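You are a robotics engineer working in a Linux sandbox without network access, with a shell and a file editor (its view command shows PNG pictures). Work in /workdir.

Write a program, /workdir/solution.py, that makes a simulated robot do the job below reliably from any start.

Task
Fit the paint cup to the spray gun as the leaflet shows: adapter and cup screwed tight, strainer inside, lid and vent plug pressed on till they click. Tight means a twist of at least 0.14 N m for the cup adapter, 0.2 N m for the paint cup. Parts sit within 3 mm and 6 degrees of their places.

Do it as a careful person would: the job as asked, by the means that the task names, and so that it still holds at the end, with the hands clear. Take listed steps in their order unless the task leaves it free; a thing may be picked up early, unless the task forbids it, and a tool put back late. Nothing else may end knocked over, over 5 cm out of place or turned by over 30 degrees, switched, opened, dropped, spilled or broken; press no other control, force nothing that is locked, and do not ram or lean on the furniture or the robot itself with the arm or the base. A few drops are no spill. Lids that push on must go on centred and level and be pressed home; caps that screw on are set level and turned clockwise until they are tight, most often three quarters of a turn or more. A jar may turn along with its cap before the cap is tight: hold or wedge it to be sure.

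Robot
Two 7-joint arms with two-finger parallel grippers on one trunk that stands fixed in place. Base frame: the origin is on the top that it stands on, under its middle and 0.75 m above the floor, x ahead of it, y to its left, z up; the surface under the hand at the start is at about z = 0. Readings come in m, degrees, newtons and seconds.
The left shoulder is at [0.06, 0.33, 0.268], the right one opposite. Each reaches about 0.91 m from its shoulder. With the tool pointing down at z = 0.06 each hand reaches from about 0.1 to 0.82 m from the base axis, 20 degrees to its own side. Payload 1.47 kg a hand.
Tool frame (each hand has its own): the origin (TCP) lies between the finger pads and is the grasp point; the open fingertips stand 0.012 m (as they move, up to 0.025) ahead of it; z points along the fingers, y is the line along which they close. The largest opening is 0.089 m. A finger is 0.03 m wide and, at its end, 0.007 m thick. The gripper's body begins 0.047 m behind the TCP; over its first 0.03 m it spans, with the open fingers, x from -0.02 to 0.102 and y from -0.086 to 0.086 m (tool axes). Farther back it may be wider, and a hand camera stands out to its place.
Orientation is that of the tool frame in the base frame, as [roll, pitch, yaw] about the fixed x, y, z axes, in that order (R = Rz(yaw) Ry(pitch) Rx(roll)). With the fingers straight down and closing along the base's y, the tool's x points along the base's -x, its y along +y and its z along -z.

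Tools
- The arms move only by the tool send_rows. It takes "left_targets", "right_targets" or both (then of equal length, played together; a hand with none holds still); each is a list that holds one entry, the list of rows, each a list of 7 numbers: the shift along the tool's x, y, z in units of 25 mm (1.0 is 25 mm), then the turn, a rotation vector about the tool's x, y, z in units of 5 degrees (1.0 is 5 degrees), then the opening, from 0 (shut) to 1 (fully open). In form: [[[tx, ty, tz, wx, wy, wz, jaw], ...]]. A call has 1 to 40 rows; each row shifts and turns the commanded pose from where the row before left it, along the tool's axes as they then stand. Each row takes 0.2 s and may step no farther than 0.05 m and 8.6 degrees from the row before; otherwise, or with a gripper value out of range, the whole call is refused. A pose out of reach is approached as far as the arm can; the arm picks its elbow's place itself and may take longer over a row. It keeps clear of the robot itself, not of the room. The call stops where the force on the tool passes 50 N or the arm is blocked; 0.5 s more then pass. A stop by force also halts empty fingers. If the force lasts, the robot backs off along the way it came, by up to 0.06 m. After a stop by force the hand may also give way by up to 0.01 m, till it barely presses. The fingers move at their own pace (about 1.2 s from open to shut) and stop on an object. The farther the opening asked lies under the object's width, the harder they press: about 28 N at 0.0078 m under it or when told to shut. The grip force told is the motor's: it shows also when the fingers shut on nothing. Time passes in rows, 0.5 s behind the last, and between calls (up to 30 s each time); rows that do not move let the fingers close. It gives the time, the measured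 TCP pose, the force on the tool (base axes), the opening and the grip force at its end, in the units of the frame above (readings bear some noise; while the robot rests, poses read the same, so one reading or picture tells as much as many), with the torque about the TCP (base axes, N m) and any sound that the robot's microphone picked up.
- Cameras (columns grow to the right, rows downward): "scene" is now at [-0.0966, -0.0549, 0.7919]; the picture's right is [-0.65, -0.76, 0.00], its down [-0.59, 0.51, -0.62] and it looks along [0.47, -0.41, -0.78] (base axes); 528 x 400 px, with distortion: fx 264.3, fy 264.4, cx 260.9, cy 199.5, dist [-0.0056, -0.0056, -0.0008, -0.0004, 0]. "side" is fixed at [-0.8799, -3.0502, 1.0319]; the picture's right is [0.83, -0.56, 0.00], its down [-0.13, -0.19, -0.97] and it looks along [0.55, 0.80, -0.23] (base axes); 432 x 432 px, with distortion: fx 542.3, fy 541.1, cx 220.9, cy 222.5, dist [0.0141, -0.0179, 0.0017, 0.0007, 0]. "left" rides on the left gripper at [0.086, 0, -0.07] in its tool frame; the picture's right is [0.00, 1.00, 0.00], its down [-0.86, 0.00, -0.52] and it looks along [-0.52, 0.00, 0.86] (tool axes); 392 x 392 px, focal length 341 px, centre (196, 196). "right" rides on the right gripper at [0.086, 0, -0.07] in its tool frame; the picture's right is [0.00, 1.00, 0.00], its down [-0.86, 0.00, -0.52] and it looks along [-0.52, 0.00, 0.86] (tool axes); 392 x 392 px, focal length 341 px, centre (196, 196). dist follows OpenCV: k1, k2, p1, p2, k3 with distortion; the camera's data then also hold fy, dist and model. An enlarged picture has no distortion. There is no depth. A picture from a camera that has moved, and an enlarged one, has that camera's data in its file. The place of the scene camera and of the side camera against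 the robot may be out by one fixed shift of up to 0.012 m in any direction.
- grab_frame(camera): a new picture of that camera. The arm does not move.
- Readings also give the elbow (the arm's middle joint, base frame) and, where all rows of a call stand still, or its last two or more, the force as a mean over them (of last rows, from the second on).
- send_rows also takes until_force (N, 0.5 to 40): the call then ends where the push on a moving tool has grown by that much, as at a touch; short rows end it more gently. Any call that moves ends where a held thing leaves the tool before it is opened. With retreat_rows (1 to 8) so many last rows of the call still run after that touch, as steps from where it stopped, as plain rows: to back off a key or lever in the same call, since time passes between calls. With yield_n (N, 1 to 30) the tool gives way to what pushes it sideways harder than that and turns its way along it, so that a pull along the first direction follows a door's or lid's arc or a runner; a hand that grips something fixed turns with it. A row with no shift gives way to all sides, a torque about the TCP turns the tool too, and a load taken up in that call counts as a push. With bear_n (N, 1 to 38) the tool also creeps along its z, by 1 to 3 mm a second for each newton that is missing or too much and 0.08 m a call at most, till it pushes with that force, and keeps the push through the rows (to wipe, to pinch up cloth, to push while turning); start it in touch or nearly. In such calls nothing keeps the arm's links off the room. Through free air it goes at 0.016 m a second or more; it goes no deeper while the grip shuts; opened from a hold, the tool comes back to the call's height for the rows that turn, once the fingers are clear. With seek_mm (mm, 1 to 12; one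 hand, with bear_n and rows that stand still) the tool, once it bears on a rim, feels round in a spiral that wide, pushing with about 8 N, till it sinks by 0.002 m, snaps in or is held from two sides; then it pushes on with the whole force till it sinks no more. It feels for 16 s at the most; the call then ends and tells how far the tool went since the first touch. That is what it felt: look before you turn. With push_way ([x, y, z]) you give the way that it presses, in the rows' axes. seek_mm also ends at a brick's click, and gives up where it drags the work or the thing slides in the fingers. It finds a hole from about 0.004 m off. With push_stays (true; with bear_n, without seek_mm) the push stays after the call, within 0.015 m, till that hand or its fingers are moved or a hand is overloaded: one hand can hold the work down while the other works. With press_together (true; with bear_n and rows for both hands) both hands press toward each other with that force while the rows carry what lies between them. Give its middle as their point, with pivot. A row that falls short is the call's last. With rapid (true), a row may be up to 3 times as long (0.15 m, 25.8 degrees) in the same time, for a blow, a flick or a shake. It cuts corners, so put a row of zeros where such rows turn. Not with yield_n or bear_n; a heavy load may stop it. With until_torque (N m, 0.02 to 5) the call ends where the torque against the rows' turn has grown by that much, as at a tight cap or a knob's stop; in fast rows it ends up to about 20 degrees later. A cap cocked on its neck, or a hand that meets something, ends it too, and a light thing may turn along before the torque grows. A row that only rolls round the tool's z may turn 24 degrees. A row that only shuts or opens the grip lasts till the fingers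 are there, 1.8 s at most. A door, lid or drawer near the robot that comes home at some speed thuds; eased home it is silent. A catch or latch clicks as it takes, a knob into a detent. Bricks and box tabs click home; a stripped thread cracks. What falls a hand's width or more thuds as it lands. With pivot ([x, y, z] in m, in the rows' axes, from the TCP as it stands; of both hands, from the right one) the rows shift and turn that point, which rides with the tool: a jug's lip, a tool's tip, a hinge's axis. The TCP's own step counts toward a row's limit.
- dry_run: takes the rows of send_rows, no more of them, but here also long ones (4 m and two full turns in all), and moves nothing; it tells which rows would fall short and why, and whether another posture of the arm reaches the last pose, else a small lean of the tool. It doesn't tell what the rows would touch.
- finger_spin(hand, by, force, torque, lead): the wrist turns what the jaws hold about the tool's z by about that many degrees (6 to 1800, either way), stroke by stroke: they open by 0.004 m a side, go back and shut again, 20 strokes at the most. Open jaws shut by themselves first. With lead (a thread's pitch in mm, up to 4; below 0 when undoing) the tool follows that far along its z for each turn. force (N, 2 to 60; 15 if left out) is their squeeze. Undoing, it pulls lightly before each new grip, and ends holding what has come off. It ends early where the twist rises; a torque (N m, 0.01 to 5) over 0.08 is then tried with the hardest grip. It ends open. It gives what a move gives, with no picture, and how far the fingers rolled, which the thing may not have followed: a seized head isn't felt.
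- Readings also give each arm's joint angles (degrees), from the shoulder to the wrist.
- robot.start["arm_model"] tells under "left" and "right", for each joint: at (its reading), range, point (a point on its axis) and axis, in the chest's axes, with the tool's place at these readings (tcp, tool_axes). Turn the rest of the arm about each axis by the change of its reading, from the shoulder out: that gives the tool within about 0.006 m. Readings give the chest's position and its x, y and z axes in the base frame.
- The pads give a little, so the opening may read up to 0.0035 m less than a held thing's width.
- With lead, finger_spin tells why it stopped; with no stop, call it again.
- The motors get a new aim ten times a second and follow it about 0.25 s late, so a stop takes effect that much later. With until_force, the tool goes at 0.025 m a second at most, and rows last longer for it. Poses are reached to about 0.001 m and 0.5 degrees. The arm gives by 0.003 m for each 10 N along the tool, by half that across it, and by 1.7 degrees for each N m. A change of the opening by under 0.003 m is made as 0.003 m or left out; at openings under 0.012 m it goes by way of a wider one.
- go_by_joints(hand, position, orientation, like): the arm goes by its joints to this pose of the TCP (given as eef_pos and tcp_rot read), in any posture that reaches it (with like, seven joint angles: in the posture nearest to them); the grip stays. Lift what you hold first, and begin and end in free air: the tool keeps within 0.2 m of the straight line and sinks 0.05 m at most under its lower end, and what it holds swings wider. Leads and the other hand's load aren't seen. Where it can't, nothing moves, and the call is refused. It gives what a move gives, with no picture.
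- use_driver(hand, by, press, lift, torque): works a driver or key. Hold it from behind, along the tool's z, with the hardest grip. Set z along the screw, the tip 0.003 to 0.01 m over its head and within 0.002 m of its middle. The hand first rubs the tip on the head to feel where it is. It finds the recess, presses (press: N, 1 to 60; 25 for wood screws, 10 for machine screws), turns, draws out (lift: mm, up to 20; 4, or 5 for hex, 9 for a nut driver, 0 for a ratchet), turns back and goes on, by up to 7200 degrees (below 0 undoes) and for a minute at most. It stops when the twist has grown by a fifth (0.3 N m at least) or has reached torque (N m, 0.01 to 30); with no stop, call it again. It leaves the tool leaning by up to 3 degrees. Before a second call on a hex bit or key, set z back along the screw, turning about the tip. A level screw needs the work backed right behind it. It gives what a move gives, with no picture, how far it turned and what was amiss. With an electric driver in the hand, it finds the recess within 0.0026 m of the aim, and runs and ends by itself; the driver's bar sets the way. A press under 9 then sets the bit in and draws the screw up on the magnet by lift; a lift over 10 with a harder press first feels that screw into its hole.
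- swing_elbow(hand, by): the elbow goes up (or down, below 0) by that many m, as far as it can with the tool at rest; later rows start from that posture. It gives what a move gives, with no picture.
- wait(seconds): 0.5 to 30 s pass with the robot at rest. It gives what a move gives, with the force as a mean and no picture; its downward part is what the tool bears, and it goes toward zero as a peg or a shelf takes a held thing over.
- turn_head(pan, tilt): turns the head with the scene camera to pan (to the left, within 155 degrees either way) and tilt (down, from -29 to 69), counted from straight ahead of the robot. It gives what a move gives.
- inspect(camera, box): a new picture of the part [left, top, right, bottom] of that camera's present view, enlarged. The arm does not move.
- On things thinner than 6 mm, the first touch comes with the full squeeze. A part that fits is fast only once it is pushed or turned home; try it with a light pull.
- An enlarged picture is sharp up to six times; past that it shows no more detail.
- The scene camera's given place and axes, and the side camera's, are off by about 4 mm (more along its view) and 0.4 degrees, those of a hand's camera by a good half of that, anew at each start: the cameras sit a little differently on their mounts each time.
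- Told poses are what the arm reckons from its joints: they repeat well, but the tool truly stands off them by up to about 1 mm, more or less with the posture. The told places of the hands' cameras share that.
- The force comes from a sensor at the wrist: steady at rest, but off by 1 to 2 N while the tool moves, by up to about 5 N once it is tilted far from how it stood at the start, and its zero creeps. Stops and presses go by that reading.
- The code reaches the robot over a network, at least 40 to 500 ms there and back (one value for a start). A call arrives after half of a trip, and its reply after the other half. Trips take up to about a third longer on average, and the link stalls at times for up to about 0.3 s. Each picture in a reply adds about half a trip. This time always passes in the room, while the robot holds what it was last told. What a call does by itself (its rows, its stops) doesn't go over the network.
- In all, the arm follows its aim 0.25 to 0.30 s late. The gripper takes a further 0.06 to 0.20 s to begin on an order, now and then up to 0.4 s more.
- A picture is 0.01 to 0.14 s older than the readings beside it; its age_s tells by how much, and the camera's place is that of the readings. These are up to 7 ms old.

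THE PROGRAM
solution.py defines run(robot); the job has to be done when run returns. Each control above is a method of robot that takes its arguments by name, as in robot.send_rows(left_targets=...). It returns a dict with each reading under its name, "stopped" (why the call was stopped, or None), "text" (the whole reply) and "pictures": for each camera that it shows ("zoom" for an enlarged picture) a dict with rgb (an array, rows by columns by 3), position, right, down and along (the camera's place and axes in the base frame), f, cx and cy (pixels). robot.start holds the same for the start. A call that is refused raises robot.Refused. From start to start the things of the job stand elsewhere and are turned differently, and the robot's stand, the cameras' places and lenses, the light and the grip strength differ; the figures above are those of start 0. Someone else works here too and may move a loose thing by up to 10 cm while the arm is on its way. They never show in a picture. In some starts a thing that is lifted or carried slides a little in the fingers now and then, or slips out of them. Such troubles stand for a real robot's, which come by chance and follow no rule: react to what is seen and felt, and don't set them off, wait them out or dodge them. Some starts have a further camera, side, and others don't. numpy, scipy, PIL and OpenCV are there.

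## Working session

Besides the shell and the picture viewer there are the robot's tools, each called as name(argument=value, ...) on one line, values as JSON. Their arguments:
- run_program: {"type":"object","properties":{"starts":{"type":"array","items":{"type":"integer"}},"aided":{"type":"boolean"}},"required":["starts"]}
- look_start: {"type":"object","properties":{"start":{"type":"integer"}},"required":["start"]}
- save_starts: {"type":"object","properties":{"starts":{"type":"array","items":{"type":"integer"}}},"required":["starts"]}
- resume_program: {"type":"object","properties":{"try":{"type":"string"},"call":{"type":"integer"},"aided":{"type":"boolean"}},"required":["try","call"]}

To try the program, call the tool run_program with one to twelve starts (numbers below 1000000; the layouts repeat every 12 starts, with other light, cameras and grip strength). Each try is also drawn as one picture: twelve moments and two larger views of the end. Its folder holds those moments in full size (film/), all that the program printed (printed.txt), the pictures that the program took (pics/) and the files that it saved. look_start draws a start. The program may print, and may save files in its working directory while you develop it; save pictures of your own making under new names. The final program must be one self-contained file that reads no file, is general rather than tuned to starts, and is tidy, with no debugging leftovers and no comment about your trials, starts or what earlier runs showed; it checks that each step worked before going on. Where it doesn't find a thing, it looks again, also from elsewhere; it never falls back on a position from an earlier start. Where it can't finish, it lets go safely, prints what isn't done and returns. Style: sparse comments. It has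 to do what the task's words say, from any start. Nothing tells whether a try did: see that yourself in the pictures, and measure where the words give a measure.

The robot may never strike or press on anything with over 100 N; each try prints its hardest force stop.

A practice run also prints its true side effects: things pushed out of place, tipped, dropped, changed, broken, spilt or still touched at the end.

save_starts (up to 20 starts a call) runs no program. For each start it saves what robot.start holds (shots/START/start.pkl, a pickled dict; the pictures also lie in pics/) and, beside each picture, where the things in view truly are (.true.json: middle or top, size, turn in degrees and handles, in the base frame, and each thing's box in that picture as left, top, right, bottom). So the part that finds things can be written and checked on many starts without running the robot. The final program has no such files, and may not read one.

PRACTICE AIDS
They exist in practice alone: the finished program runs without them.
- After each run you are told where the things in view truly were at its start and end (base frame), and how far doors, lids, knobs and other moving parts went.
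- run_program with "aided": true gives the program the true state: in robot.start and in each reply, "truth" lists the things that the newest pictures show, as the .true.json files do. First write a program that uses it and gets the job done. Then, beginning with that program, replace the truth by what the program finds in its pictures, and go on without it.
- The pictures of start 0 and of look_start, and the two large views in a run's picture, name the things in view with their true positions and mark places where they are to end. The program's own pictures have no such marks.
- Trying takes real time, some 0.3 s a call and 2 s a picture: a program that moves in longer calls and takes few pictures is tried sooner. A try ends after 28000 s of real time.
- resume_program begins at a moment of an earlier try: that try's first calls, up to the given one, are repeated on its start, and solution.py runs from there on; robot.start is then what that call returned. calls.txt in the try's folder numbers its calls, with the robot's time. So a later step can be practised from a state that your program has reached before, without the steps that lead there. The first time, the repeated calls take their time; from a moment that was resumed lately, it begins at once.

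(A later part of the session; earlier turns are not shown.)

```bash
cd /workdir && cat src/a_geometry.py src/b_models.py
```

```text
"""Fits the cup adapter, strainer, paint cup, lid and vent plug to the spray gun."""
import collections
import itertools

import cv2
import numpy as np
from scipy.sparse.csgraph import dijkstra
from scipy.spatial.transform import Rotation

MM = 0.001
X, Y, Z = np.eye(3)
DOWN = np.diag([-1.0, 1.0, -1.0])


class Trouble(Exception):
    """A step did not work out as planned."""


# ---------------------------------------------------------------- geometry

def unit(v):
    v = np.asarray(v, float)
    return v / (np.linalg.norm(v, axis=-1, keepdims=True) + 1e-12)


def turn(axis, degrees):
    return Rotation.from_rotvec(np.radians(degrees) * unit(axis)).as_matrix()


def pose(position=(0, 0, 0), axes=np.eye(3)):
    T = np.eye(4)
    T[:3, :3], T[:3, 3] = axes, position
    return T


def apply(T, points):
    return np.asarray(points) @ T[:3, :3].T + T[:3, 3]


def apply_all(poses, points):
    return points @ poses[..., :3, :3].swapaxes(-1, -2) + poses[..., None, :3, 3]


def mutual(a, b):
    squares = (a * a).sum(-1)[..., None] + (b * b).sum(-1)[..., None, :] - 2 * a @ b.swapaxes(-1, -2)
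    return np.sqrt(np.maximum(squares, 0))


def inverse(T):
    return pose(-T[:3, :3].T @ T[:3, 3], T[:3, :3].T)


def shifted(T, by):
    return pose(T[:3, 3] + by, T[:3, :3])


def angle(a, b):
    return np.degrees(np.arccos(np.clip(unit(a) @ unit(b), -1, 1)))


def swing(a, b):
    """The least turn that takes direction a to direction b."""
    axis = np.cross(a, b)
    if np.linalg.norm(axis) < 1e-8:
        axis = np.cross(a, [0.6, 0.8, 0.01])
    return turn(axis, angle(a, b))


def apart(A, B):
    spin = Rotation.from_matrix(A[:3, :3].T @ B[:3, :3]).magnitude()
    return np.linalg.norm(A[:3, 3] - B[:3, 3]), np.degrees(spin)


def between(A, B, share):
    spin = Rotation.from_matrix(A[:3, :3].T @ B[:3, :3]).as_rotvec()
    return pose(A[:3, 3] + share * (B[:3, 3] - A[:3, 3]),
                A[:3, :3] @ Rotation.from_rotvec(share * spin).as_matrix())


def heading(degrees):
    return turn(Z, degrees) @ X


def ramp(value, low, high):
    return np.clip((value - low) / (high - low), 0, 1)


# ---------------------------------------------------------------- shapes (mm)

ANY, RED, YELLOW, BLUE, GREY, DARK, BOARD, SLATE, PALE = range(9)


class Lines:
    """Straight edges: (from, to, a direction away from the solid, colour)."""

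    def __init__(self, lines, middle=(0, 0, 0), spacing=1.0):
        self.middle = np.array(middle) * MM
        rows = []
        for start, end, out, key in lines:
            start, end = np.array(start, float), np.array(end, float)
            count = max(2, int(np.linalg.norm(end - start) / spacing))
            run = (end - start) / count
            rows += [((start + (k + 0.5) * run) * MM, run * MM, out, key) for k in range(count)]
        self.points, self.tangents, self.outs, self.keys = (np.array(v) for v in zip(*rows))

    def outline(self, eye):
        return facing(eye, self.points, self.tangents, self.outs, self.keys)


def loop(corners, z, key):
    """The edges round a level polygon whose corners run anticlockwise."""
    corners = np.array([(x, y, z) for x, y in corners], float)
    return [(a, b, unit(np.cross(b - a, Z)), key) for a, b in zip(corners, np.roll(corners, -1, 0))]


def rectangle(x, y):
    return [(x[0], y[0]), (x[1], y[0]), (x[1], y[1]), (x[0], y[1])]


def facing(eye, points, tangents, outs, keys):
    """Outline points with normals square to the line of sight, and their lengths as seen."""
    normals = np.cross(tangents, unit(points - eye))
    lengths = np.linalg.norm(normals, axis=1)
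    normals = unit(normals) * np.where((normals * outs).sum(1) < 0, -1, 1)[:, None]
    return points, normals, keys, lengths


def tip_of(opening):
    """How far the fingertips stand ahead of the TCP."""
    return np.sqrt(0.055 ** 2 - (opening / 2 - 0.009) ** 2) - 0.030


class Turned:
    """A solid of revolution: profile corners (z, radius, colour of the face that follows)."""

    def __init__(self, profile, spacing=0.8):
        self.z, self.r = (np.array([corner[k] for corner in profile]) * MM for k in (0, 1))
        self.colours = np.array([corner[2] for corner in profile])
        self.height, self.radius = self.z.max(), self.r.max()
        self.middle = Z * (self.z.min() + self.height) / 2
        self.spacing = spacing * MM
        rings = []
        for z, r in zip(self.z, self.r):
            if r > 0:
                count = int(2 * np.pi * r / self.spacing)
                a = np.arange(count) * 2 * np.pi / count
                out = np.stack([np.cos(a), np.sin(a), 0 * a], 1)
                rings.append(np.hstack([r * out + z * Z, np.cross(Z, out) * self.spacing]))
        self.rings = np.vstack(rings)

    def cast(self, eye, rays):
        """Distance to and colour of the first face that each ray meets."""
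        z0, z1, r0, r1 = self.z[:-1], self.z[1:], self.r[:-1], self.r[1:]
        flat = z0 == z1
        slope = (r1 - r0) / np.where(flat, 1, z1 - z0)
        dz, at_eye = rays[:, 2:], r0 + slope * (eye[2] - z0)
        a = 1 - dz ** 2 - (slope * dz) ** 2
        b = rays[:, :2] @ eye[:2, None] - at_eye * slope * dz
        with np.errstate(all="ignore"):
            root = np.sqrt(b * b - a * (eye[:2] @ eye[:2] - at_eye ** 2))
            t = np.where(flat, (z0 - eye[2]) / dz, np.stack([(-b - root) / a, (-b + root) / a]))
            r = np.hypot(eye[0] + t * rays[:, :1], eye[1] + t * rays[:, 1:2])
            within = np.where(flat, (r - r0) * (r - r1), (eye[2] + t * dz - z0) * (eye[2] + t * dz - z1)) <= 0
        t = np.where(within, t, np.inf).min(0)
        return t.min(1), np.where(np.isfinite(t.min(1)), self.colours[t.argmin(1)], -1)

    def outline(self, eye):
        pieces = [self.rings]
        away, bearing = np.hypot(eye[0], eye[1]), np.arctan2(eye[1], eye[0])
        for z0, z1, r0, r1 in zip(self.z, self.z[1:], self.r, self.r[1:]):
            at_eye = r0 + (r1 - r0) * (eye[2] - z0) / max(z1 - z0, 1e-9)
            if z1 - z0 > MM and abs(at_eye) < away:
                count = int((z1 - z0) / self.spacing) + 1
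                for a in bearing + np.arccos(at_eye / away) * np.array([-1, 1]):
                    out = np.array([np.cos(a), np.sin(a), 0])
                    start, run = r0 * out + z0 * Z, ((r1 - r0) * out + (z1 - z0) * Z) / count
                    points = start + (np.arange(count) + 0.5)[:, None] * run
                    pieces.append(np.hstack([points, np.tile(run, (count, 1))]))
        points, tangents = np.hsplit(np.vstack(pieces), 2)
        _, normals, _, lengths = facing(eye, points, tangents, points - self.middle, None)
        far = np.linalg.norm(points - eye, axis=1)
        (t_in, inner), (t_out, outer) = (self.cast(eye, unit(points + k * 0.15 * MM * normals - eye))
                                         for k in (-1, 1))
        seen = self.cast(eye, unit(points - eye))[0] > far - 0.3 * MM
        seen &= np.maximum(t_in, t_out) > far - 0.3 * MM
        vivid = [np.isin(side, (RED, YELLOW, BLUE)) & (inner != outer) for side in (inner, outer)]
        keys = np.where(vivid[0], inner, np.where(vivid[1], outer, ANY))
        normals = normals * np.where(vivid[1] & ~vivid[0], -1, 1)[:, None]
        lengths = lengths * np.where(inner == outer, 0.5, 1)
        return points[seen], normals[seen], keys[seen], lengths[seen]


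class Block:
    """A box, or with is_round a cylinder about z, grown by pad."""

    def __init__(self, T, half, is_round=False, pad=0.0):
        self.T, self.half, self.is_round, self.pad = T, np.array(half, float), is_round, pad
        self.inverse = inverse(T)

    def moved(self, T):
        return Block(T @ self.T, self.half, self.is_round, self.pad)

    def distance(self, points):
        local = np.abs(apply(self.inverse, points))
        if self.is_round:
            local[..., 0], local[..., 1] = np.hypot(local[..., 0], local[..., 1]), 0
        x, y, z = (local[..., k] - self.half[k] for k in range(3))
        outside = np.sqrt(np.maximum(x, 0) ** 2 + np.maximum(y, 0) ** 2 + np.maximum(z, 0) ** 2)
        return outside + np.minimum(np.maximum(np.maximum(x, y), z), 0) - self.pad

    def entry(self, eye, rays, margin):
        """How far each ray runs before it enters."""
        normals = np.array([heading(a) for a in range(0, 180, 30 if self.is_round or self.pad else 90)] + [Z])
        if self.pad:
            normals = np.vstack([normals, unit(normals[:6:2] + Z), unit(normals[:6:2] - Z)])
        half = self.half[[0] * 6 + [2]] if self.is_round else np.abs(normals) @ self.half
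        half = half + self.pad + margin
        start, run = normals @ apply(self.inverse, eye), rays @ (self.T[:3, :3] @ normals.T) + 1e-12
        middle, reach = -start / run, half / np.abs(run)
        near, far = (middle - reach).max(-1), (middle + reach).min(-1)
        return np.where((near < far) & (near > 0), near, np.inf)


def box(x, y, z):
    spans = np.array([x, y, z]) * MM
    return Block(pose(spans.mean(1)), np.ptp(spans, axis=1) / 2)


def post(radius, z, x=0.0, y=0.0):
    return Block(pose(np.array([x, y, np.mean(z)]) * MM), np.array([radius, radius, np.ptp(z) / 2]) * MM, True)


def rod(start, end, radius):
    start, end = np.array(start), np.array(end)
    return Block(pose((start + end) / 2, swing(Z, end - start)), Z * np.linalg.norm(end - start) / 2, pad=radius)


def placed(blocks, T):
    return [block.moved(T) for block in blocks]


def room(blocks, points, radii=0.0):
    """The least gap between the blocks and each set of balls, (..., n, 3) with radii (n); at most 5 cm."""
    least = np.full(points.shape[:-1], 0.05) + radii
    flat = points.reshape(-1, 3)
    if len(flat):
        low, high = flat.min(0), flat.max(0)
        middle, extent = (low + high) / 2, np.linalg.norm(high - low) / 2 + np.max(radii) + 0.05
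        for block in blocks:
            if block.distance(middle) < extent:
                least = np.minimum(least, block.distance(points))
    return (least - radii).min(-1)


class Part:
    """A part, with z up as mounted from its lowest point. Its seat is that point's height over the inlet."""

    def __init__(self, name, colour, profile, bulk, grip, seat, entry, twist=0.0, click=False):
        self.name, self.colour, self.twist, self.click = name, colour, twist, click
        self.profile = profile
        self.shape = Turned(profile, 0.8 if max(r for _, r, _ in profile) < 20 else 1.6)
        self.blocks = [post(r, (z0, z1)) for z0, z1, r in bulk]
        self.grip, self.width = np.array(grip[:2]) * MM, 2 * grip[2] * MM
        self.seat, self.entry = seat * MM, entry * MM
        around = np.array([heading(a) for a in range(0, 360, 20)])
        self.skin = np.vstack([(around * r + Z * z) * MM for z0, z1, r in bulk
                               for z in np.linspace(z0, z1, 2 + int((z1 - z0) / 15))])


ADAPTER = Part("cup adapter", BLUE,
               [(0, 0, GREY), (0, 5.7, GREY), (7.7, 5.7, BLUE), (7.7, 12.15, BLUE), (23.5, 12.15, BLUE),
                (23.5, 8.1, GREY), (32.6, 8.1, GREY), (32.6, 5.95, GREY), (31.6, 5, GREY), (23.5, 5, BLUE),
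                (23.5, 0, BLUE)],
               bulk=[(0, 8, 5.7), (8, 24, 12.4), (24, 33, 8.1)], grip=(8, 24, 12.4), seat=-7.6, entry=8, twist=0.14)
STRAINER = Part("paint strainer", YELLOW,
                [(1, 0, GREY), (1, 4.45, GREY), (19.1, 4.45, YELLOW), (19.1, 6.75, YELLOW), (20.4, 6.75, YELLOW),
                 (20.4, 5.45, YELLOW), (32.5, 5.45, YELLOW), (32.5, 0, YELLOW)],
                bulk=[(0, 19, 4.5), (19, 20.5, 6.8), (20.5, 33, 5.5)], grip=(21, 33, 5.5), seat=6, entry=19)
CUP = Part("paint cup", PALE,
           [(0, 0, GREY), (0, 11, GREY), (12, 11, GREY), (27.8, 28.1, GREY), (83.9, 28.1, GREY), (83.9, 26, GREY),
            (28, 26, GREY), (14, 8, GREY), (14, 0, GREY)],
           bulk=[(0, 14, 12), (14, 21, 20), (21, 84, 28)], grip=(30, 84, 28), seat=16, entry=23, twist=0.2)
LID = Part("cup lid", SLATE,
           [(0, 0, DARK), (0, 30.1, DARK), (11.4, 30.1, DARK), (11.4, 7.55, DARK), (15, 7.55, DARK), (15, 4.3, DARK),
            (13.9, 3.2, DARK), (9, 3.2, DARK), (9, 0, DARK)],
           bulk=[(0, 11.5, 30.3), (11.5, 15, 7.6)], grip=(0, 11.5, 30.3), seat=92, entry=8, click=True)
PLUG = Part("vent plug", RED,
            [(0, 0, RED), (0, 3, RED), (7.2, 3, RED), (7.2, 7.37, RED), (17.7, 7.37, RED), (19, 6.3, RED),
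             (19, 0, RED)],
            bulk=[(0, 7, 3), (7, 19, 7.5)], grip=(7, 19, 7.5), seat=100, entry=7, click=True)
PARTS = [ADAPTER, STRAINER, CUP, LID, PLUG]

# The gun's frame has its origin in the inlet's mouth and the nozzle towards -x.
INLET_HEIGHT = 168 * MM
INLET = Turned([(-12.5, 9.5, GREY), (0, 9.5, GREY), (0, 7.15, GREY), (-1, 6.15, GREY), (-12.8, 6.15, GREY),
                (-12.8, 0, GREY)], 0.6)
GUN_BLOCKS = [box((-48, 88), (-50, 50), (-168, -156)), box((38, 81), (-12, 12), (-156, -40)),
              box((8, 40), (-6, 6), (-99, -40)), box((-29, 67), (-12.5, 12.5), (-41, -13)),
              box((20, 88), (-12, 12), (-41, -3)), box((31, 60), (-3, 3), (-3, 12)), post(9.5, (-13, 0)),
              box((-48, -28), (-17, 17), (-44, -10)), box((-58, -48), (-5, 5), (-40, -14))]

GUN_LINES = Lines(loop(rectangle((-47.5, 87.5), (-50, 50)), -156, GREY), (20, 0, -156), 3)

BOARD_TOP = 8 * MM
HOLDERS = [(-128.5, 45.8, 11, 6, 10), (-128.4, -39.1, 9.5, 4.7, 21), (-50.5, -65.1, 8.3, 3.3, 9),
           (123.2, 56.8, 16.5, 11.5, 10)]
BOARD_BLOCKS = [box((-155, 155), (-90, 90), (-30, 0))] + [post(r, (-1, h), x, y) for x, y, r, _, h in HOLDERS]

BOARD_LINES = Lines(loop(rectangle((-155, 155), (-90, 90)), 0, BOARD) + [
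    line for x, y, _, bore, height in HOLDERS
    for line in loop([(x, y) + bore * heading(a)[:2] for a in range(0, 360, 30)], height, DARK)], spacing=3)

TABLE = box((-3000, 3000), (-3000, 3000), (-500, 0))
MAST = [post(54, (0, 55)), post(40, (50, 90)), box((-110, 73), (-27, 27), (83, 108)),
        rod([-0.01, 0, 0.11], [-0.15, 0, 0.72], 0.022), box((-190, -60), (-90, 90), (700, 830))]


CAMERA = pose([0.086, 0, -0.07], turn(Y, -31.15) @ turn(Z, 90))
WIDEST = 0.0887


def hand_blocks(opening):
    """The hand in tool axes: the fingers, and what lies behind them."""
    half, tip = opening / 2 / MM, tip_of(opening) / MM
    knuckle = 54 + 34 * (opening / 0.089) ** 0.8
    fingers = []
    for side in (-1, 1):
        fingers += [box((-16, 16), (side * half, side * (half + 7)), (tip - 39, tip)),
                    box((-9, 9), (side * (half + 7), side * (half + 13.5)), (tip - 39, tip - 8)),
                    box((-15, 15), (side * (half + 1), side * (half + 17)), (-50, tip - 38))]
    return fingers, [box((-9, 9), (-knuckle, knuckle), (-85, tip - 54)),
                     box((-28, 28), (-53, 53), (-95, -47)), box((-37, 37), (-52, 52), (-160, -95)),
                     box((-59, -30), (-19, 19), (-121, -79)), box((30, 80), (-6, 6), (-127, -85)),
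                     box((72, 113), (-17, 17), (-100, -64))]


def finger_lines(opening):
    """The fingers' edges that the hand's own camera sees, in tool axes."""
    half, tip = opening / 2 / MM + 0.05, tip_of(opening) / MM
    lines = []
    for s in (-1, 1):
        back = s * (half + 6.77)
        lines += [((-11, s * half, tip - 1.44), (11, s * half, tip - 1.44), -s * Y, DARK),
                  ((-13.97, s * half, tip - 33), (-13.97, s * half, tip - 5), -s * Y, DARK),
                  ((16.53, back, tip - 12), (16.53, back, tip - 4), s * Y, DARK),
                  ((15.53, s * (half + 2.6), tip - 1.51), (15.53, s * (half + 5.3), tip - 1.51), Z, DARK)]
    return Lines(lines, CAMERA[:3, 3] / MM, 0.7)


def surface(blocks, spacing):
    """Points all over the faces of boxes."""
    points = []
    for block in blocks:
        grid = np.array(list(itertools.product(*(np.linspace(-h, h, 2 + int(2 * h / spacing)) for h in block.half))))
        points.append(apply(block.T, grid[(np.abs(grid) > block.half - 1e-9).any(1)]))
    return np.vstack(points)


def hand_balls(opening, fine, load=np.zeros((0, 3))):
    """The hand and its load as points in tool axes, with the gap that each should keep."""
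    fingers, body = hand_blocks(opening)
    fingers, body = surface(fingers, 0.0055 if fine else 0.022), surface(body, 0.017 if fine else 0.04)
    gaps = np.array([0.7, 4, 2] if fine else [6, 11, 8]) * MM
    return np.vstack([fingers, body, load]), np.repeat(gaps, [len(fingers), len(body), len(load)])
```

```bash
cd /workdir && cat src/c_vision.py src/d_arm.py
```

```text
# ---------------------------------------------------------------- pictures

def camera_of(picture):
    axes = np.array([picture["right"], picture["down"], picture["along"]]).T
    return pose(picture["position"], Rotation.from_matrix(axes).as_matrix())


class View:
    """A picture with its camera, as log brightness and colour maps."""

    def __init__(self, picture, T, white=(0, 0)):
        self.T, self.eye = T, T[:3, 3]
        self.f = picture["f"]
        self.centre = np.array([picture["cx"], picture["cy"]]) - 0.5
        self.rgb = picture["rgb"]
        self.size = np.array(self.rgb.shape[1::-1])
        self.front = np.full(self.rgb.shape[:2], 9, np.float32)
        self.balance(white)

    def balance(self, white):
        log = np.log(cv2.GaussianBlur(self.rgb.astype(np.float32), (0, 0), 0.8) + 6)
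        self.light = log.mean(2)
        self.a = a = log[..., 0] - log[..., 1] - np.float32(white[0])
        self.b = b = log[..., 1] - log[..., 2] - np.float32(white[1])
        grey = 1 - ramp(a + b, 0.1, 0.4)
        yellow = ramp(b - a, 0.22, 0.75)
        above = self.light - np.median(self.light)
        self.maps = {
            RED: ramp(a - b, 0.2, 0.9), YELLOW: yellow, BLUE: ramp(-a - b, 0.15, 1.0),
            GREY: grey, DARK: -0.8 * self.light, BOARD: ramp(b - a, -0.02, 0.1) * (1 - grey) * (1 - yellow),
            SLATE: grey * ramp(-above, 0.1, 0.35), PALE: grey * ramp(above, 0.15, 0.45),
            ANY: np.dstack([self.light, 1.3 * a, 1.3 * b])}

    def project(self, points):
        local = (np.asarray(points) - self.eye) @ self.T[:3, :3]
        depth = np.maximum(local[..., 2], 1e-3)
        return self.centre + self.f * local[..., :2] / depth[..., None], depth

    def ray(self, uv):
        return unit((uv - self.centre) / self.f @ self.T[:3, :2].T + self.T[:3, 2])

    def on_level(self, uv, z):
        ray = self.ray(uv)
        return self.eye + ray * (z - self.eye[2]) / np.minimum(ray[..., 2:], -1e-3)

    def hide(self, blocks, margin=0.0):
        """Notes how far each line of sight runs before it meets one of the blocks."""
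        rays = self.ray(np.dstack(np.meshgrid(*(np.arange(1.5, n, 4) for n in self.size))))
        front = np.min([block.entry(self.eye, rays, margin) for block in blocks], 0).clip(0, 9).astype(np.float32)
        front = cv2.resize(cv2.erode(front, np.ones((3, 3))), tuple(self.size), interpolation=cv2.INTER_NEAREST)
        self.front = np.minimum(self.front, front)
        return self

    def shows(self, points):
        uv, depth = self.project(points)
        return (depth > 0.02) & (self.sample(self.front, uv) * ((uv > 1) & (uv < self.size - 2)).all(-1) > np.linalg.norm(points - self.eye, axis=-1) - 2 * MM)

    def sample(self, image, uv, border=cv2.BORDER_CONSTANT):
        grid = np.float32(uv).reshape(-1, uv.shape[-2], 2)
        values = cv2.remap(np.float32(image), grid, None, cv2.INTER_LINEAR, borderMode=border)
        return values.reshape(uv.shape[:-1] + image.shape[2:])

    def edges(self, uv, normal, keys, reach):
        """Edge strength, 0 to 1, along each outward normal from -reach to reach pixels."""
        steps = np.arange(-reach - 1, reach + 2)
        side = normal[:, ::-1] * [1, -1]
        line = uv[:, None] + steps[:, None] * normal[:, None]
        strength = np.zeros((len(uv), 2 * reach + 1))
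        for key in set(keys):
            rows = keys == key
            values = sum(self.sample(self.maps[key], line[rows] + k * side[rows, None], cv2.BORDER_REPLICATE)
                         for k in (-1.5, 0, 1.5)) / 3
            drop = values[:, :-2] - values[:, 2:]
            strength[rows] = np.linalg.norm(drop, axis=2) if key == ANY else np.maximum(drop, 0)
        return strength ** 2 / (strength ** 2 + 0.12 ** 2), strength


class Fit:
    """Pulls the outline of a model onto the edges of one or more views."""

    def __init__(self, model, views, T, spread, axes=np.eye(3), slack=0.7 * MM):
        self.models = model if isinstance(model, list) else [model] * len(views)
        self.views, self.T, self.axes = views, T, axes
        self.moved = np.zeros(6 + 2 * len(views))
        loose = [slack * (len(views) > 1) + 1e-6] * (2 * len(views))
        self.prior = np.concatenate([spread[:3], np.radians(spread[3:]), loose]) ** -2.0

    def outline(self, index):
        view = self.views[index]
        points, normals, keys, lengths = self.models[index].outline(apply(inverse(self.T), view.eye))
        points, normals = apply(self.T, points), normals @ self.T[:3, :3].T
        uv, depth = view.project(points)
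        scale = view.f / depth
        uv = uv + self.moved[6 + 2 * index:8 + 2 * index] * scale[:, None]
        seen = view.shows(points) if len(uv) else np.zeros(0, bool)
        flat = normals @ view.T[:3, :2]
        stretch = scale / np.linalg.norm(flat, axis=1)
        return [v[seen] for v in (points, normals, keys, lengths, uv, unit(flat), scale, stretch)]

    def step(self, blur):
        middle = apply(self.T, self.models[0].middle)
        rows, offsets, weights, widths = [], [], [], []
        for index, view in enumerate(self.views):
            points, normals, keys, _, uv, flat, scale, stretch = self.outline(index)
            if len(points) < 5:
                continue
            width = max(blur * scale.mean(), 1.3)
            reach = int(min(2.5 * width + 1, 60))
            strength, raw = view.edges(uv, flat, keys, reach)
            steps = np.arange(-reach, reach + 1)
            peak = (raw[:, 1:-1] >= raw[:, :-2]) & (raw[:, 1:-1] >= raw[:, 2:])
            liking = peak * (strength * np.exp(-0.5 * (steps / width) ** 2))[:, 1:-1]
            each, best = np.arange(len(uv)), liking.argmax(1) + 1
            left, top, right = (raw[each, best + k] for k in (-1, 0, 1))
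            offsets.append(steps[best] + np.clip(0.5 * (right - left) / (2 * top - left - right + 1e-6), -1, 1))
            weights.append(strength[each, best] * peak[each, best - 1])
            widths.append(np.full(len(uv), max(0.4 * width, 0.6)))
            row = np.zeros((len(uv), len(self.moved)))
            row[:, :3] = normals @ self.axes * stretch[:, None]
            row[:, 3:6] = np.cross(points - middle, normals) @ self.axes * stretch[:, None]
            row[:, 6 + 2 * index:8 + 2 * index] = flat * scale[:, None]
            rows.append(row)
        if not rows:
            return
        J, offsets, weights, widths = (np.concatenate(v) for v in (rows, offsets, weights, widths))
        change = np.zeros(len(self.moved))
        for _ in range(4):
            w = weights / (widths ** 2 + (offsets - J @ change) ** 2) / 8
            change = np.linalg.solve((J.T * w) @ J + np.diag(self.prior),
                                     (J.T * w) @ offsets - self.prior * self.moved)
        self.moved += change
        spin = Rotation.from_rotvec(self.axes @ change[3:6]).as_matrix()
        self.T = pose(middle + self.axes @ change[:3] + spin @ (self.T[:3, 3] - middle), spin @ self.T[:3, :3])

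    def refine(self, start, end=0.2 * MM, steps=9):
        for blur in np.geomspace(start, end, steps):
            self.step(blur)
        return self

    def judge(self, blur=0.2 * MM):
        """Sets share, the part of the outline that lies on edges, and score, its length less the rest."""
        found = total = 0.0
        self.shares = []
        for index, view in enumerate(self.views):
            _, _, keys, lengths, uv, flat, scale, _ = self.outline(index)
            if len(uv) < 5:
                continue
            reach = int(max(blur * scale.mean(), 1))
            strength = view.edges(uv, flat, keys, reach)[0]
            strength = strength * np.exp(-0.5 * (np.arange(-reach, reach + 1) / (0.8 * reach + 0.5)) ** 2)
            hit = strength.max(1) @ lengths
            self.shares.append(hit / lengths.sum())
            found, total = found + hit, total + lengths.sum()
        self.share, self.score = found / (total + 1e-9), found - 0.35 * total
        return self


# ---------------------------------------------------------------- arm kinematics

class Chain:
    """An arm's joints and links, for many postures (radians) at once."""

    RADII = np.array([55, 50, 46, 46, 48, 48, 52, 50, 42, 42, 48, 46, 36, 42, 46, 44, 42]) * MM
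    LEVERS = np.array([0.5, 0.55, 0.4, 0.45, 0.22, 0.28, 0.11])

    def __init__(self, start, side):
        model = start["arm_model"][side]
        chest = pose(start["chest position"], np.array(start["chest axes"]).T)
        self.rest, self.limits = np.radians(model["at"]), np.radians(model["range"])
        self.points = apply(chest, model["point"])
        self.axes = unit(np.array(model["axis"]) @ chest[:3, :3].T)
        self.tool = chest @ pose(model["tcp"], Rotation.from_matrix(np.array(model["tool_axes"]).T).as_matrix())
        self.cross = np.array([np.cross(np.eye(3), axis) for axis in self.axes])
        self.shoulder = self.points[0]
        foot = self.shoulder * [1, 1, 0]
        self.stand = [rod(foot, foot + 0.2 * Z, 0.047), post(65, (0, 14), *foot[:2] / MM),
                      rod(foot + 0.02 * Z, foot + [-0.09, 0, 0.02], 0.025)]

    def forward(self, q):
        """Tool poses, and the joints' points and axes."""
        q = np.atleast_2d(q) - self.rest
        R, t = np.tile(np.eye(3), (len(q), 1, 1)), np.zeros((len(q), 3))
        points, axes = [], []
        for i, K in enumerate(self.cross):
            points.append(R @ self.points[i] + t)
            axes.append(R @ self.axes[i])
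            R = R @ (np.eye(3) + np.sin(q[:, i, None, None]) * K + (1 - np.cos(q[:, i, None, None])) * (K @ K))
            t = points[-1] - R @ self.points[i]
        T = np.tile(np.eye(4), (len(q), 1, 1))
        T[:, :3, :3], T[:, :3, 3] = R, t
        return T @ self.tool, np.stack(points, 1), np.stack(axes, 1)

    def solve(self, q, goal, rounds):
        """The postures nearest to q that reach goal, and which of them do."""
        q = np.atleast_2d(q).copy()
        for _ in range(rounds):
            T, points, axes = self.forward(q)
            spin = Rotation.from_matrix(goal[..., :3, :3] @ T[:, :3, :3].transpose(0, 2, 1)).as_rotvec()
            miss = np.hstack([goal[..., :3, 3] - T[:, :3, 3], 0.25 * spin])
            J = np.concatenate([np.cross(axes, T[:, None, :3, 3] - points), 0.25 * axes], 2)
            step = (J @ np.linalg.solve(J.transpose(0, 2, 1) @ J + 2e-4 * np.eye(6), miss[..., None]))[..., 0]
            step *= np.minimum(1, 0.5 / (np.abs(step).max(1, keepdims=True) + 1e-9))
            q = np.clip(q + step, self.limits[:, 0] + 0.07, self.limits[:, 1] - 0.07)
        return q, np.linalg.norm(miss, axis=1) < MM

    def agility(self, q):
        """How far each posture is from a singular one."""
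        T, points, axes = self.forward(q)
        J = np.concatenate([np.cross(axes, T[:, None, :3, 3] - points), 0.25 * axes], 2)
        return np.linalg.svd(J, compute_uv=False)[:, -1]

    def links(self, q):
        """Tool poses, and ball centres along the upper arm (0-6), the forearm (7-11) and the wrist (12-16)."""
        T, P, A = self.forward(q)
        upper, (a, b, c) = unit(P[:, 2] - P[:, 1]), (np.sign(self.axes[0, 2]) * A[:, k] for k in (1, 3, 5))
        fore = A[:, 4] * np.sign(((P[:, 4] - P[:, 3]) * A[:, 4]).sum(1, keepdims=True))
        shoulder, elbow, wrist, bend = P[:, 1], P[:, 3], P[:, 4], P[:, 4] - 0.2 * fore
        balls = [shoulder + out * a + up * upper
                 for out, up in ((-0.02, 0), (0.085, 0), (0.085, 0.065), (0.045, 0.125), (0, 0.18), (0, 0.24))]
        balls += [elbow + 0.015 * b, elbow - 0.085 * b, (elbow + bend) / 2 - 0.1 * b, bend - 0.08 * b,
                  wrist - 0.18 * fore, wrist - 0.11 * fore,
                  wrist + 0.055 * c - 0.05 * fore, wrist + 0.045 * c, wrist - 0.015 * c]
        balls += [T[:, :3, 3] - back * T[:, :3, 2] for back in (0.25, 0.185)]
        return T, np.stack(balls, 1)

    def gap(self, q, blocks, balls, with_hand=True):
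        """The least room at each posture: against the arm itself, and the blocks against its links or hand too."""
        T, links = self.links(q)
        hand, radii = apply_all(T, balls[0]), balls[1]
        gaps = [room(blocks, links[:, 1:], self.RADII[1:] + 0.005), room(self.stand, links[:, 8:], self.RADII[8:]),
                (mutual(hand, links[:, :12]) - radii[:, None] - self.RADII[:12]).min((1, 2)),
                (mutual(links[:, 11:], links[:, :5]) - self.RADII[11:, None] - self.RADII[:5]).min((1, 2))]
        return np.min(gaps + ([room(blocks + self.stand, hand, radii)] if with_hand else []), 0)

    def route(self, start, goal, blocks, balls, random):
        """A short way through free postures: a road map whose edges are checked as they are needed."""
        ends = np.array([start, goal])
        tight = np.minimum(self.gap(ends, blocks, balls), 0.02) - 2 * MM

        def free(q):
            far = np.abs(q[:, None] - ends) @ self.LEVERS
            return self.gap(q, blocks, balls) >= np.minimum((tight + 0.08 * far).min(1), 0.02)

        def passable(a, b):
            q = a + np.linspace(0, 1, 3 + int(np.abs(b - a) @ self.LEVERS / 0.025))[1:-1, None] * (b - a)
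            return all(free(q[k::5]).all() for k in (2, 0, 4, 1, 3) if k < len(q))

        if passable(start, goal):
            return [start, goal]
        for count, width in ((80, 0.35), (200, 0.6), (400, 1.0)):
            nodes = start + np.clip(random.uniform(-0.3, 1.3, (count, 1)), 0, 1) * (goal - start)
            nodes += random.normal(0, width, (count, 7)) * random.uniform(0.2, 1, (count, 1))
            nodes = np.clip(nodes, self.limits[:, 0] + 0.1, self.limits[:, 1] - 0.1)
            nodes = np.vstack([ends, nodes[free(nodes)]])
            lengths = np.linalg.norm((nodes[:, None] - nodes) * self.LEVERS, axis=2) ** 1.3 + 0.03
            checked = set()
            for _ in range(count):
                before = dijkstra(lengths, indices=1, return_predecessors=True)[1]
                way = [0]
                while before[way[-1]] >= 0:
                    way.append(before[way[-1]])
                if way[-1] != 1:
                    break
                for edge in zip(way, way[1:]):
                    if edge not in checked and not passable(*nodes[list(edge)]):
                        lengths[edge] = lengths[edge[::-1]] = 0
                        break
                    checked.add(edge)
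                else:
                    return list(nodes[way])
        raise Trouble("no free way for the arm")
```

```bash
cd /workdir && cat src/e_motion.py src/f_plan.py
```

```text
# ---------------------------------------------------------------- one arm of the robot

class Arm:
    """Moves one arm, and looks through its hand's camera."""

    def __init__(self, robot, side):
        self.robot, self.side, self.chain = robot, side, Chain(robot.start, side)
        self.mount, self.white, self.calibrated = CAMERA, np.zeros(2), False
        self.take(robot.start)
        self.gape, self.settled = self.opening, True
        self.part = self.hold = None

    def take(self, reply):
        def reading(name):
            return np.array(reply[f"{self.side}_{name}"])

        self.T = pose(reading("eef_pos"), Rotation.from_euler("xyz", reading("tcp_rot"), degrees=True).as_matrix())
        self.q, self.opening = np.radians(reading("joint angles")), float(reading("opening"))
        self.force, self.torque = reading("ft_force"), reading("torque")

    def ask(self, name, **arguments):
        try:
            return getattr(self.robot, name)(**arguments)
        except self.robot.Refused as refusal:
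            raise Trouble(f"{name} was refused: {refusal}") from None

    def call(self, name, **arguments):
        reply = self.ask(name, **arguments)
        self.take(reply)
        self.settled = name == "wait"
        return reply

    def settle(self):
        if not self.settled:
            self.call("wait", seconds=0.6)

    def send(self, rows, **options):
        jaw = float(np.clip(self.gape / WIDEST, 0, 1))
        rows = [[float(v) for v in row] + [jaw] for row in rows]
        return self.call("send_rows", **{f"{self.side}_targets": [rows]}, **options)

    def move(self, goal, step=0.02, **options):
        """Goes straight to a pose; a short way is taken in rows of about step."""
        far, spin = apart(self.T, goal)
        count = int(np.clip(np.ceil(max(far / step, spin / 6)), 1, 40))
        poses = [between(self.T, goal, k / count) for k in range(count + 1)]
        steps = [inverse(a) @ b for a, b in zip(poses, poses[1:])]
        return self.send([[*S[:3, 3] / 0.025, *Rotation.from_matrix(S[:3, :3]).as_rotvec(degrees=True) / 5]
                          for S in steps], **options)

    def reach(self, goal, within=1.5 * MM, **options):
        """Goes straight to a pose, and makes sure that it got there."""
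        for _ in range(3):
            reply = self.move(goal, **options)
            far, spin = apart(self.T, goal)
            if far < within and spin < within / 0.05 * 57.3:
                return
            if reply["stopped"]:
                break
        if reply["stopped"] or far > 2.5 * MM or spin > 2:
            raise Trouble(f"the {self.side} hand stopped {far / MM:.0f} mm short ({reply['stopped']})")

    def jaws(self, gape):
        self.gape = gape
        return self.send([np.zeros(6)])

    def follow(self, way):
        """Goes through postures, in hops short enough to keep to the planned way."""
        for a, b in zip(way, way[1:]):
            count = int(np.ceil(np.abs(b - a) @ Chain.LEVERS / 0.45))
            for k in range(1, count + 1):
                q = a + (b - a) * k / count
                T = self.chain.forward(q)[0][0]
                reply = self.call("go_by_joints", hand=self.side, position=T[:3, 3].tolist(),
                                  orientation=Rotation.from_matrix(T[:3, :3]).as_euler("xyz", degrees=True).tolist(),
                                  like=np.degrees(q).tolist())
                if reply["stopped"] or np.abs(self.q - q) @ Chain.LEVERS > 0.2:
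                    raise Trouble(f"the {self.side} arm left its way ({reply['stopped']})")

    def blocks(self, q=None):
        (T,), (balls,) = self.chain.links(self.q if q is None else q)
        return ([Block(pose(c), (0, 0, 0), pad=r) for c, r in zip(balls, Chain.RADII)] + self.chain.stand
                + placed(sum(hand_blocks(self.opening), []), T))

    def balls(self):
        load = apply(self.hold, self.part.skin) if self.part else np.zeros((0, 3))
        return hand_balls(self.opening, False, load)

    def picture(self, box=None):
        self.settle()
        if box is None:
            picture = self.ask("grab_frame", camera=self.side)["pictures"][self.side]
        else:
            picture = self.ask("inspect", camera=self.side, box=[int(v) for v in box])["pictures"]["zoom"]
        # The picture tells the tool's axes more finely than the readings do.
        self.T = pose(self.T[:3, 3], camera_of(picture)[:3, :3] @ CAMERA[:3, :3].T)
        return picture

    def look(self, point=None, size=0.0):
        """A view of everything, or of a field of this size round a point."""
        box = None
        if point is not None:
            local = apply(inverse(self.T @ self.mount), point)
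            scale = 341 / max(local[2], 0.01)
            half = int(np.clip(size * scale / 2, 33, 196))
            middle = np.clip(196 + local[:2] * scale, half, 392 - half).astype(int)
            box = [*middle - half, *middle + half]
        view = View(self.picture(box), self.T @ self.mount, self.white)
        fingers, body = hand_blocks(self.opening)
        return view.hide(placed(fingers + body[:2], self.T) + self.blocks()[:12] + self.chain.stand)

    def calibrate(self):
        """Finds where the camera truly sits on the hand, from how it sees the fingers."""
        models, views = [], []
        for gape, boxes in ((0.022, [(108, 216, 284, 392)]), (0.053, [(70, 140, 322, 392)]),
                            (WIDEST, [(0, 200, 192, 392), (200, 200, 392, 392)])):
            self.jaws(gape)
            for box in boxes:
                views.append(View(self.picture(box), CAMERA))
                models.append(finger_lines(self.opening))
        fit = Fit(models, views, np.eye(4), [2 * MM] * 3 + [0.15] * 3, slack=0).refine(4 * MM, steps=12).judge()
        if fit.share < 0.5:
            raise Trouble("the fingers are not seen clearly")
        self.mount, self.calibrated = inverse(fit.T) @ CAMERA, True


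# ---------------------------------------------------------------- planning

Visit = collections.namedtuple("Visit", "cost arm T far q")
Grasp = collections.namedtuple("Grasp", "cost lean hold gape pick put")
RANDOM = np.random.default_rng(1)


def hand_room(blocks, poses, balls):
    return room(blocks, apply_all(poses, balls[0]), balls[1])


def tightness(gap):
    return np.where(gap > 0.3 * MM, 1.2 * (1 - ramp(gap, 0, 3 * MM)) ** 2 + 0.3 * (1 - ramp(gap, 0, 0.012)), np.inf)


def postures(arm, poses, blocks, balls, tries, with_hand=False):
    """Free postures that reach any of the tool poses, the best first: costs, postures and which pose."""
    chain, which = arm.chain, np.tile(np.arange(len(poses)), tries)
    seeds = RANDOM.uniform([-2.6, -1.2, -2, 0.5, -2, -0.5, -3], [2.6, 1.2, 2, 3, 2, 2.5, 3], (len(which), 7))
    near = max(len(poses), len(which) // 5)
    seeds[:near] = arm.q + RANDOM.normal(0, 0.2, (near, 7))
    q, reached = chain.solve(seeds, poses[which], 30)
    q, which = q[reached], which[reached]
    if not len(q):
        return np.zeros(0), q, which
    slack = np.minimum(q - chain.limits[:, 0], chain.limits[:, 1] - q)
    gap = chain.gap(q, blocks, balls, with_hand)
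    cost = (0.25 * np.linalg.norm((q - arm.q) * chain.LEVERS, axis=1) + ((1 - ramp(slack, 0, 0.45)) ** 2).sum(1)
            + 0.8 * (1 - ramp(gap, 0, 0.04)) + 1 - ramp(chain.agility(q), 0.02, 0.09)
            + 0.6 * (1 - ramp(chain.forward(q)[1][:, 3, 2], 0.25, 0.5)))
    order = np.argsort(cost)
    order = order[gap[order] > 2 * MM]
    return cost[order], q[order], which[order]


def plan_visit(arm, T, ways, blocks, gape, load=np.zeros((0, 3)), least=0.06, rolls=(0,)):
    """How to come straight to a tool pose from free space along one of the ways, or None."""
    near, lengths = blocks + arm.chain.stand, np.arange(0, 0.25, 0.01)
    bare, laden, coarse = hand_balls(gape, True), hand_balls(gape, True, load), hand_balls(gape, False, load)
    rolled = np.array([T @ pose(axes=turn(Z, roll)) for roll in rolls])
    if hand_room(near, rolled, bare).min() < 0.3 * MM:
        return None
    options = list(zip(*postures(arm, T[None], blocks, coarse, 40)))[:4]
    for way in ways if options else []:
        path = np.array([shifted(T, way * length) for length in lengths])
        roomy = np.flatnonzero((hand_room(near, path, coarse) > 0.012) & (lengths > least - MM))
        if not len(roomy):
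            continue
        path = path[:roomy[0] + 1]
        gap = min(hand_room(near, path[2], bare), hand_room(near, path[3:], laden).min())
        if gap < MM or hand_room(near, path[1], bare) < 0.3 * MM:
            continue
        for cost, q, _ in options:
            along, reached = arm.chain.solve([q] * (len(rolls) + len(path)), np.vstack([rolled, path]), 14)
            own = arm.chain.gap(along, blocks, coarse, with_hand=False).min()
            if reached.all() and own > 0:
                cost += 0.5 * float(tightness(gap)) + 0.8 * (1 - ramp(own, 0, 0.03)) + lengths[roomy[0]]
                return Visit(cost, arm, T, path[-1], along[-1])
    return None


def holds(part, lean):
    """Costs and poses, in tool axes, of a part between the pads with its top leaning towards the camera."""
    tip, axes, length = tip_of(part.width), turn(Y, 180 - lean), np.ptp(part.grip)
    pitch, heights = max(2 * MM, length / 9), np.linspace(*part.grip, 13)
    across, deep = (np.arange(0, end + length / 2, pitch) for end in (0.016, 0.022))
    places = np.array([(x, 0, tip - depth) for x in np.union1d(across, -across)
                       for depth in np.union1d(deep, -deep) + 0.5 * MM])
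    places -= axes[:, 2] * part.grip.mean()
    if lean == 0:
        places = places[np.abs(places[:, 0]) < 0.1 * MM]
    line = places[:, None] + heights[:, None] * axes[:, 2]
    inside = np.minimum(0.016 - np.abs(line[..., 0]), np.minimum(tip - line[..., 2], line[..., 2] - tip + 0.039))
    firm = ramp(inside, 0, 4 * MM + part.width / 12).mean(1) * length / min(length, 0.025)
    cost = 2.5 * (1 - ramp(firm, 0, 0.85)) ** 2 + 0.1 * (1 - ramp(inside.max(1), 0, 0.012))
    cost += 3 * np.linalg.norm(places + axes[:, 2] * part.shape.middle[2] - (tip - 0.012) * Z, axis=1)
    poses = np.array([pose(place, axes) for place in places])
    usable = (firm > 0.28) & (room(hand_blocks(part.width)[1], apply_all(poses, part.skin)) > 5 * MM)
    return cost[usable], poses[usable]


def about_axis(P, degrees):
    """A part's pose turned about its own axis, counted from where its y is level."""
    axis = P[:3, 2]
    y = unit(np.cross(Z, axis)) if abs(axis[2]) < 0.9999 else Y - axis * axis[1]
    return pose(P[:3, 3], np.array([np.cross(y, axis), y, axis]).T @ turn(Z, degrees))


def plan_put(arm, part, hold, goals, blocks, gape, least):
    """The best visit that brings a held part to one of the goals, turned any way about its axis."""
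    poses = np.array([about_axis(goal, a) @ inverse(hold) for goal in goals for a in range(0, 360, 15)])
    poses = poses[poses[:, 2, 2] < 0.3]
    if not len(poses):
        return None
    cost = tightness(np.minimum(*(hand_room(blocks + arm.chain.stand, poses, hand_balls(width, True))
                                  for width in (gape, part.width))))
    cost += 0.5 * (1 - ramp(hand_room(blocks, poses, hand_balls(gape, False)), -0.01, 0.03))
    best = None
    for k in np.argsort(cost + RANDOM.uniform(0, 0.05, len(cost))):
        if cost[k] + 0.45 >= (best.cost if best else np.inf):
            break
        visit = plan_visit(arm, poses[k], [Z], blocks, gape, apply(hold, part.skin), least)
        if visit and (not best or visit.cost + cost[k] < best.cost):
            best = visit._replace(cost=visit.cost + cost[k])
    return best


def plan_grasp(arms, part, P, goals, blocks, leans, is_seated, penalty):
    """The cheapest way to take a part lying at P to one of the goals. blocks gives each arm's obstacles."""
    options, best, puts = [], None, {}
    for lean, lean_cost in leans.items():
        cost, poses = holds(part, lean)
        if not len(poses):
            continue
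        tools, balls = np.linalg.inv(poses), hand_balls(part.width + 0.01, True)
        at_goal = np.max([hand_room(blocks[arms[0]], about_axis(goals[0], a) @ tools, balls)
                          for a in range(0, 360, 90)], 0)
        cost = cost + tightness(at_goal)
        keep = np.argsort(cost)[:min(30, np.isfinite(cost).sum())]
        for spin in range(0, 360, 15) if len(keep) else []:
            tilt = angle((about_axis(P, spin) @ tools[0])[:3, 2], -Z)
            for arm in arms if tilt < 100 else []:
                extra = lean_cost + 0.5 * (tilt / 60) ** 2 + penalty(arm, lean, spin)
                options.append((extra + cost[keep[0]], arm, lean, spin, extra + cost[keep], poses[keep]))
    for floor, arm, lean, spin, cost, poses in sorted(options, key=lambda option: option[0]):
        if best and floor + 1.6 > best.cost:
            break
        if puts.get((arm, lean), True) is None:
            continue
        near, tools = blocks[arm] + arm.chain.stand, about_axis(P, spin) @ np.linalg.inv(poses)
        shut = hand_room(near, tools, hand_balls(part.width, True))
        if shut.max() < 0.3 * MM:
            continue
        gapes = np.minimum(part.width + np.array([0.014, 0.007]), WIDEST)
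        costs = np.array([cost + extra + tightness(np.minimum(shut, hand_room(near, tools, hand_balls(gape, True))))
                          for gape, extra in zip(gapes, (0, 0.3))])
        wide, k = np.unravel_index(costs.argmin(), costs.shape)
        if costs[wide, k] + 1.1 >= (best.cost if best else np.inf):
            continue
        back = -tools[k][:3, 2]
        ways = [Z] if is_seated or not 0.3 < back[2] < 0.99 else [unit(back + Z), Z, back]
        pick = plan_visit(arm, tools[k], ways, blocks[arm], gapes[wide], apply(poses[k], part.skin))
        if not pick:
            continue
        if (arm, lean) not in puts:
            puts[arm, lean] = plan_put(arm, part, poses[k], goals, blocks[arm], part.width + 0.01, 0.06)
        put = puts[arm, lean]
        if put and (not best or costs[wide, k] + pick.cost + put.cost < best.cost):
            best = Grasp(costs[wide, k] + pick.cost + put.cost, (lean, spin), poses[k], gapes[wide], pick, put)
    return best
```

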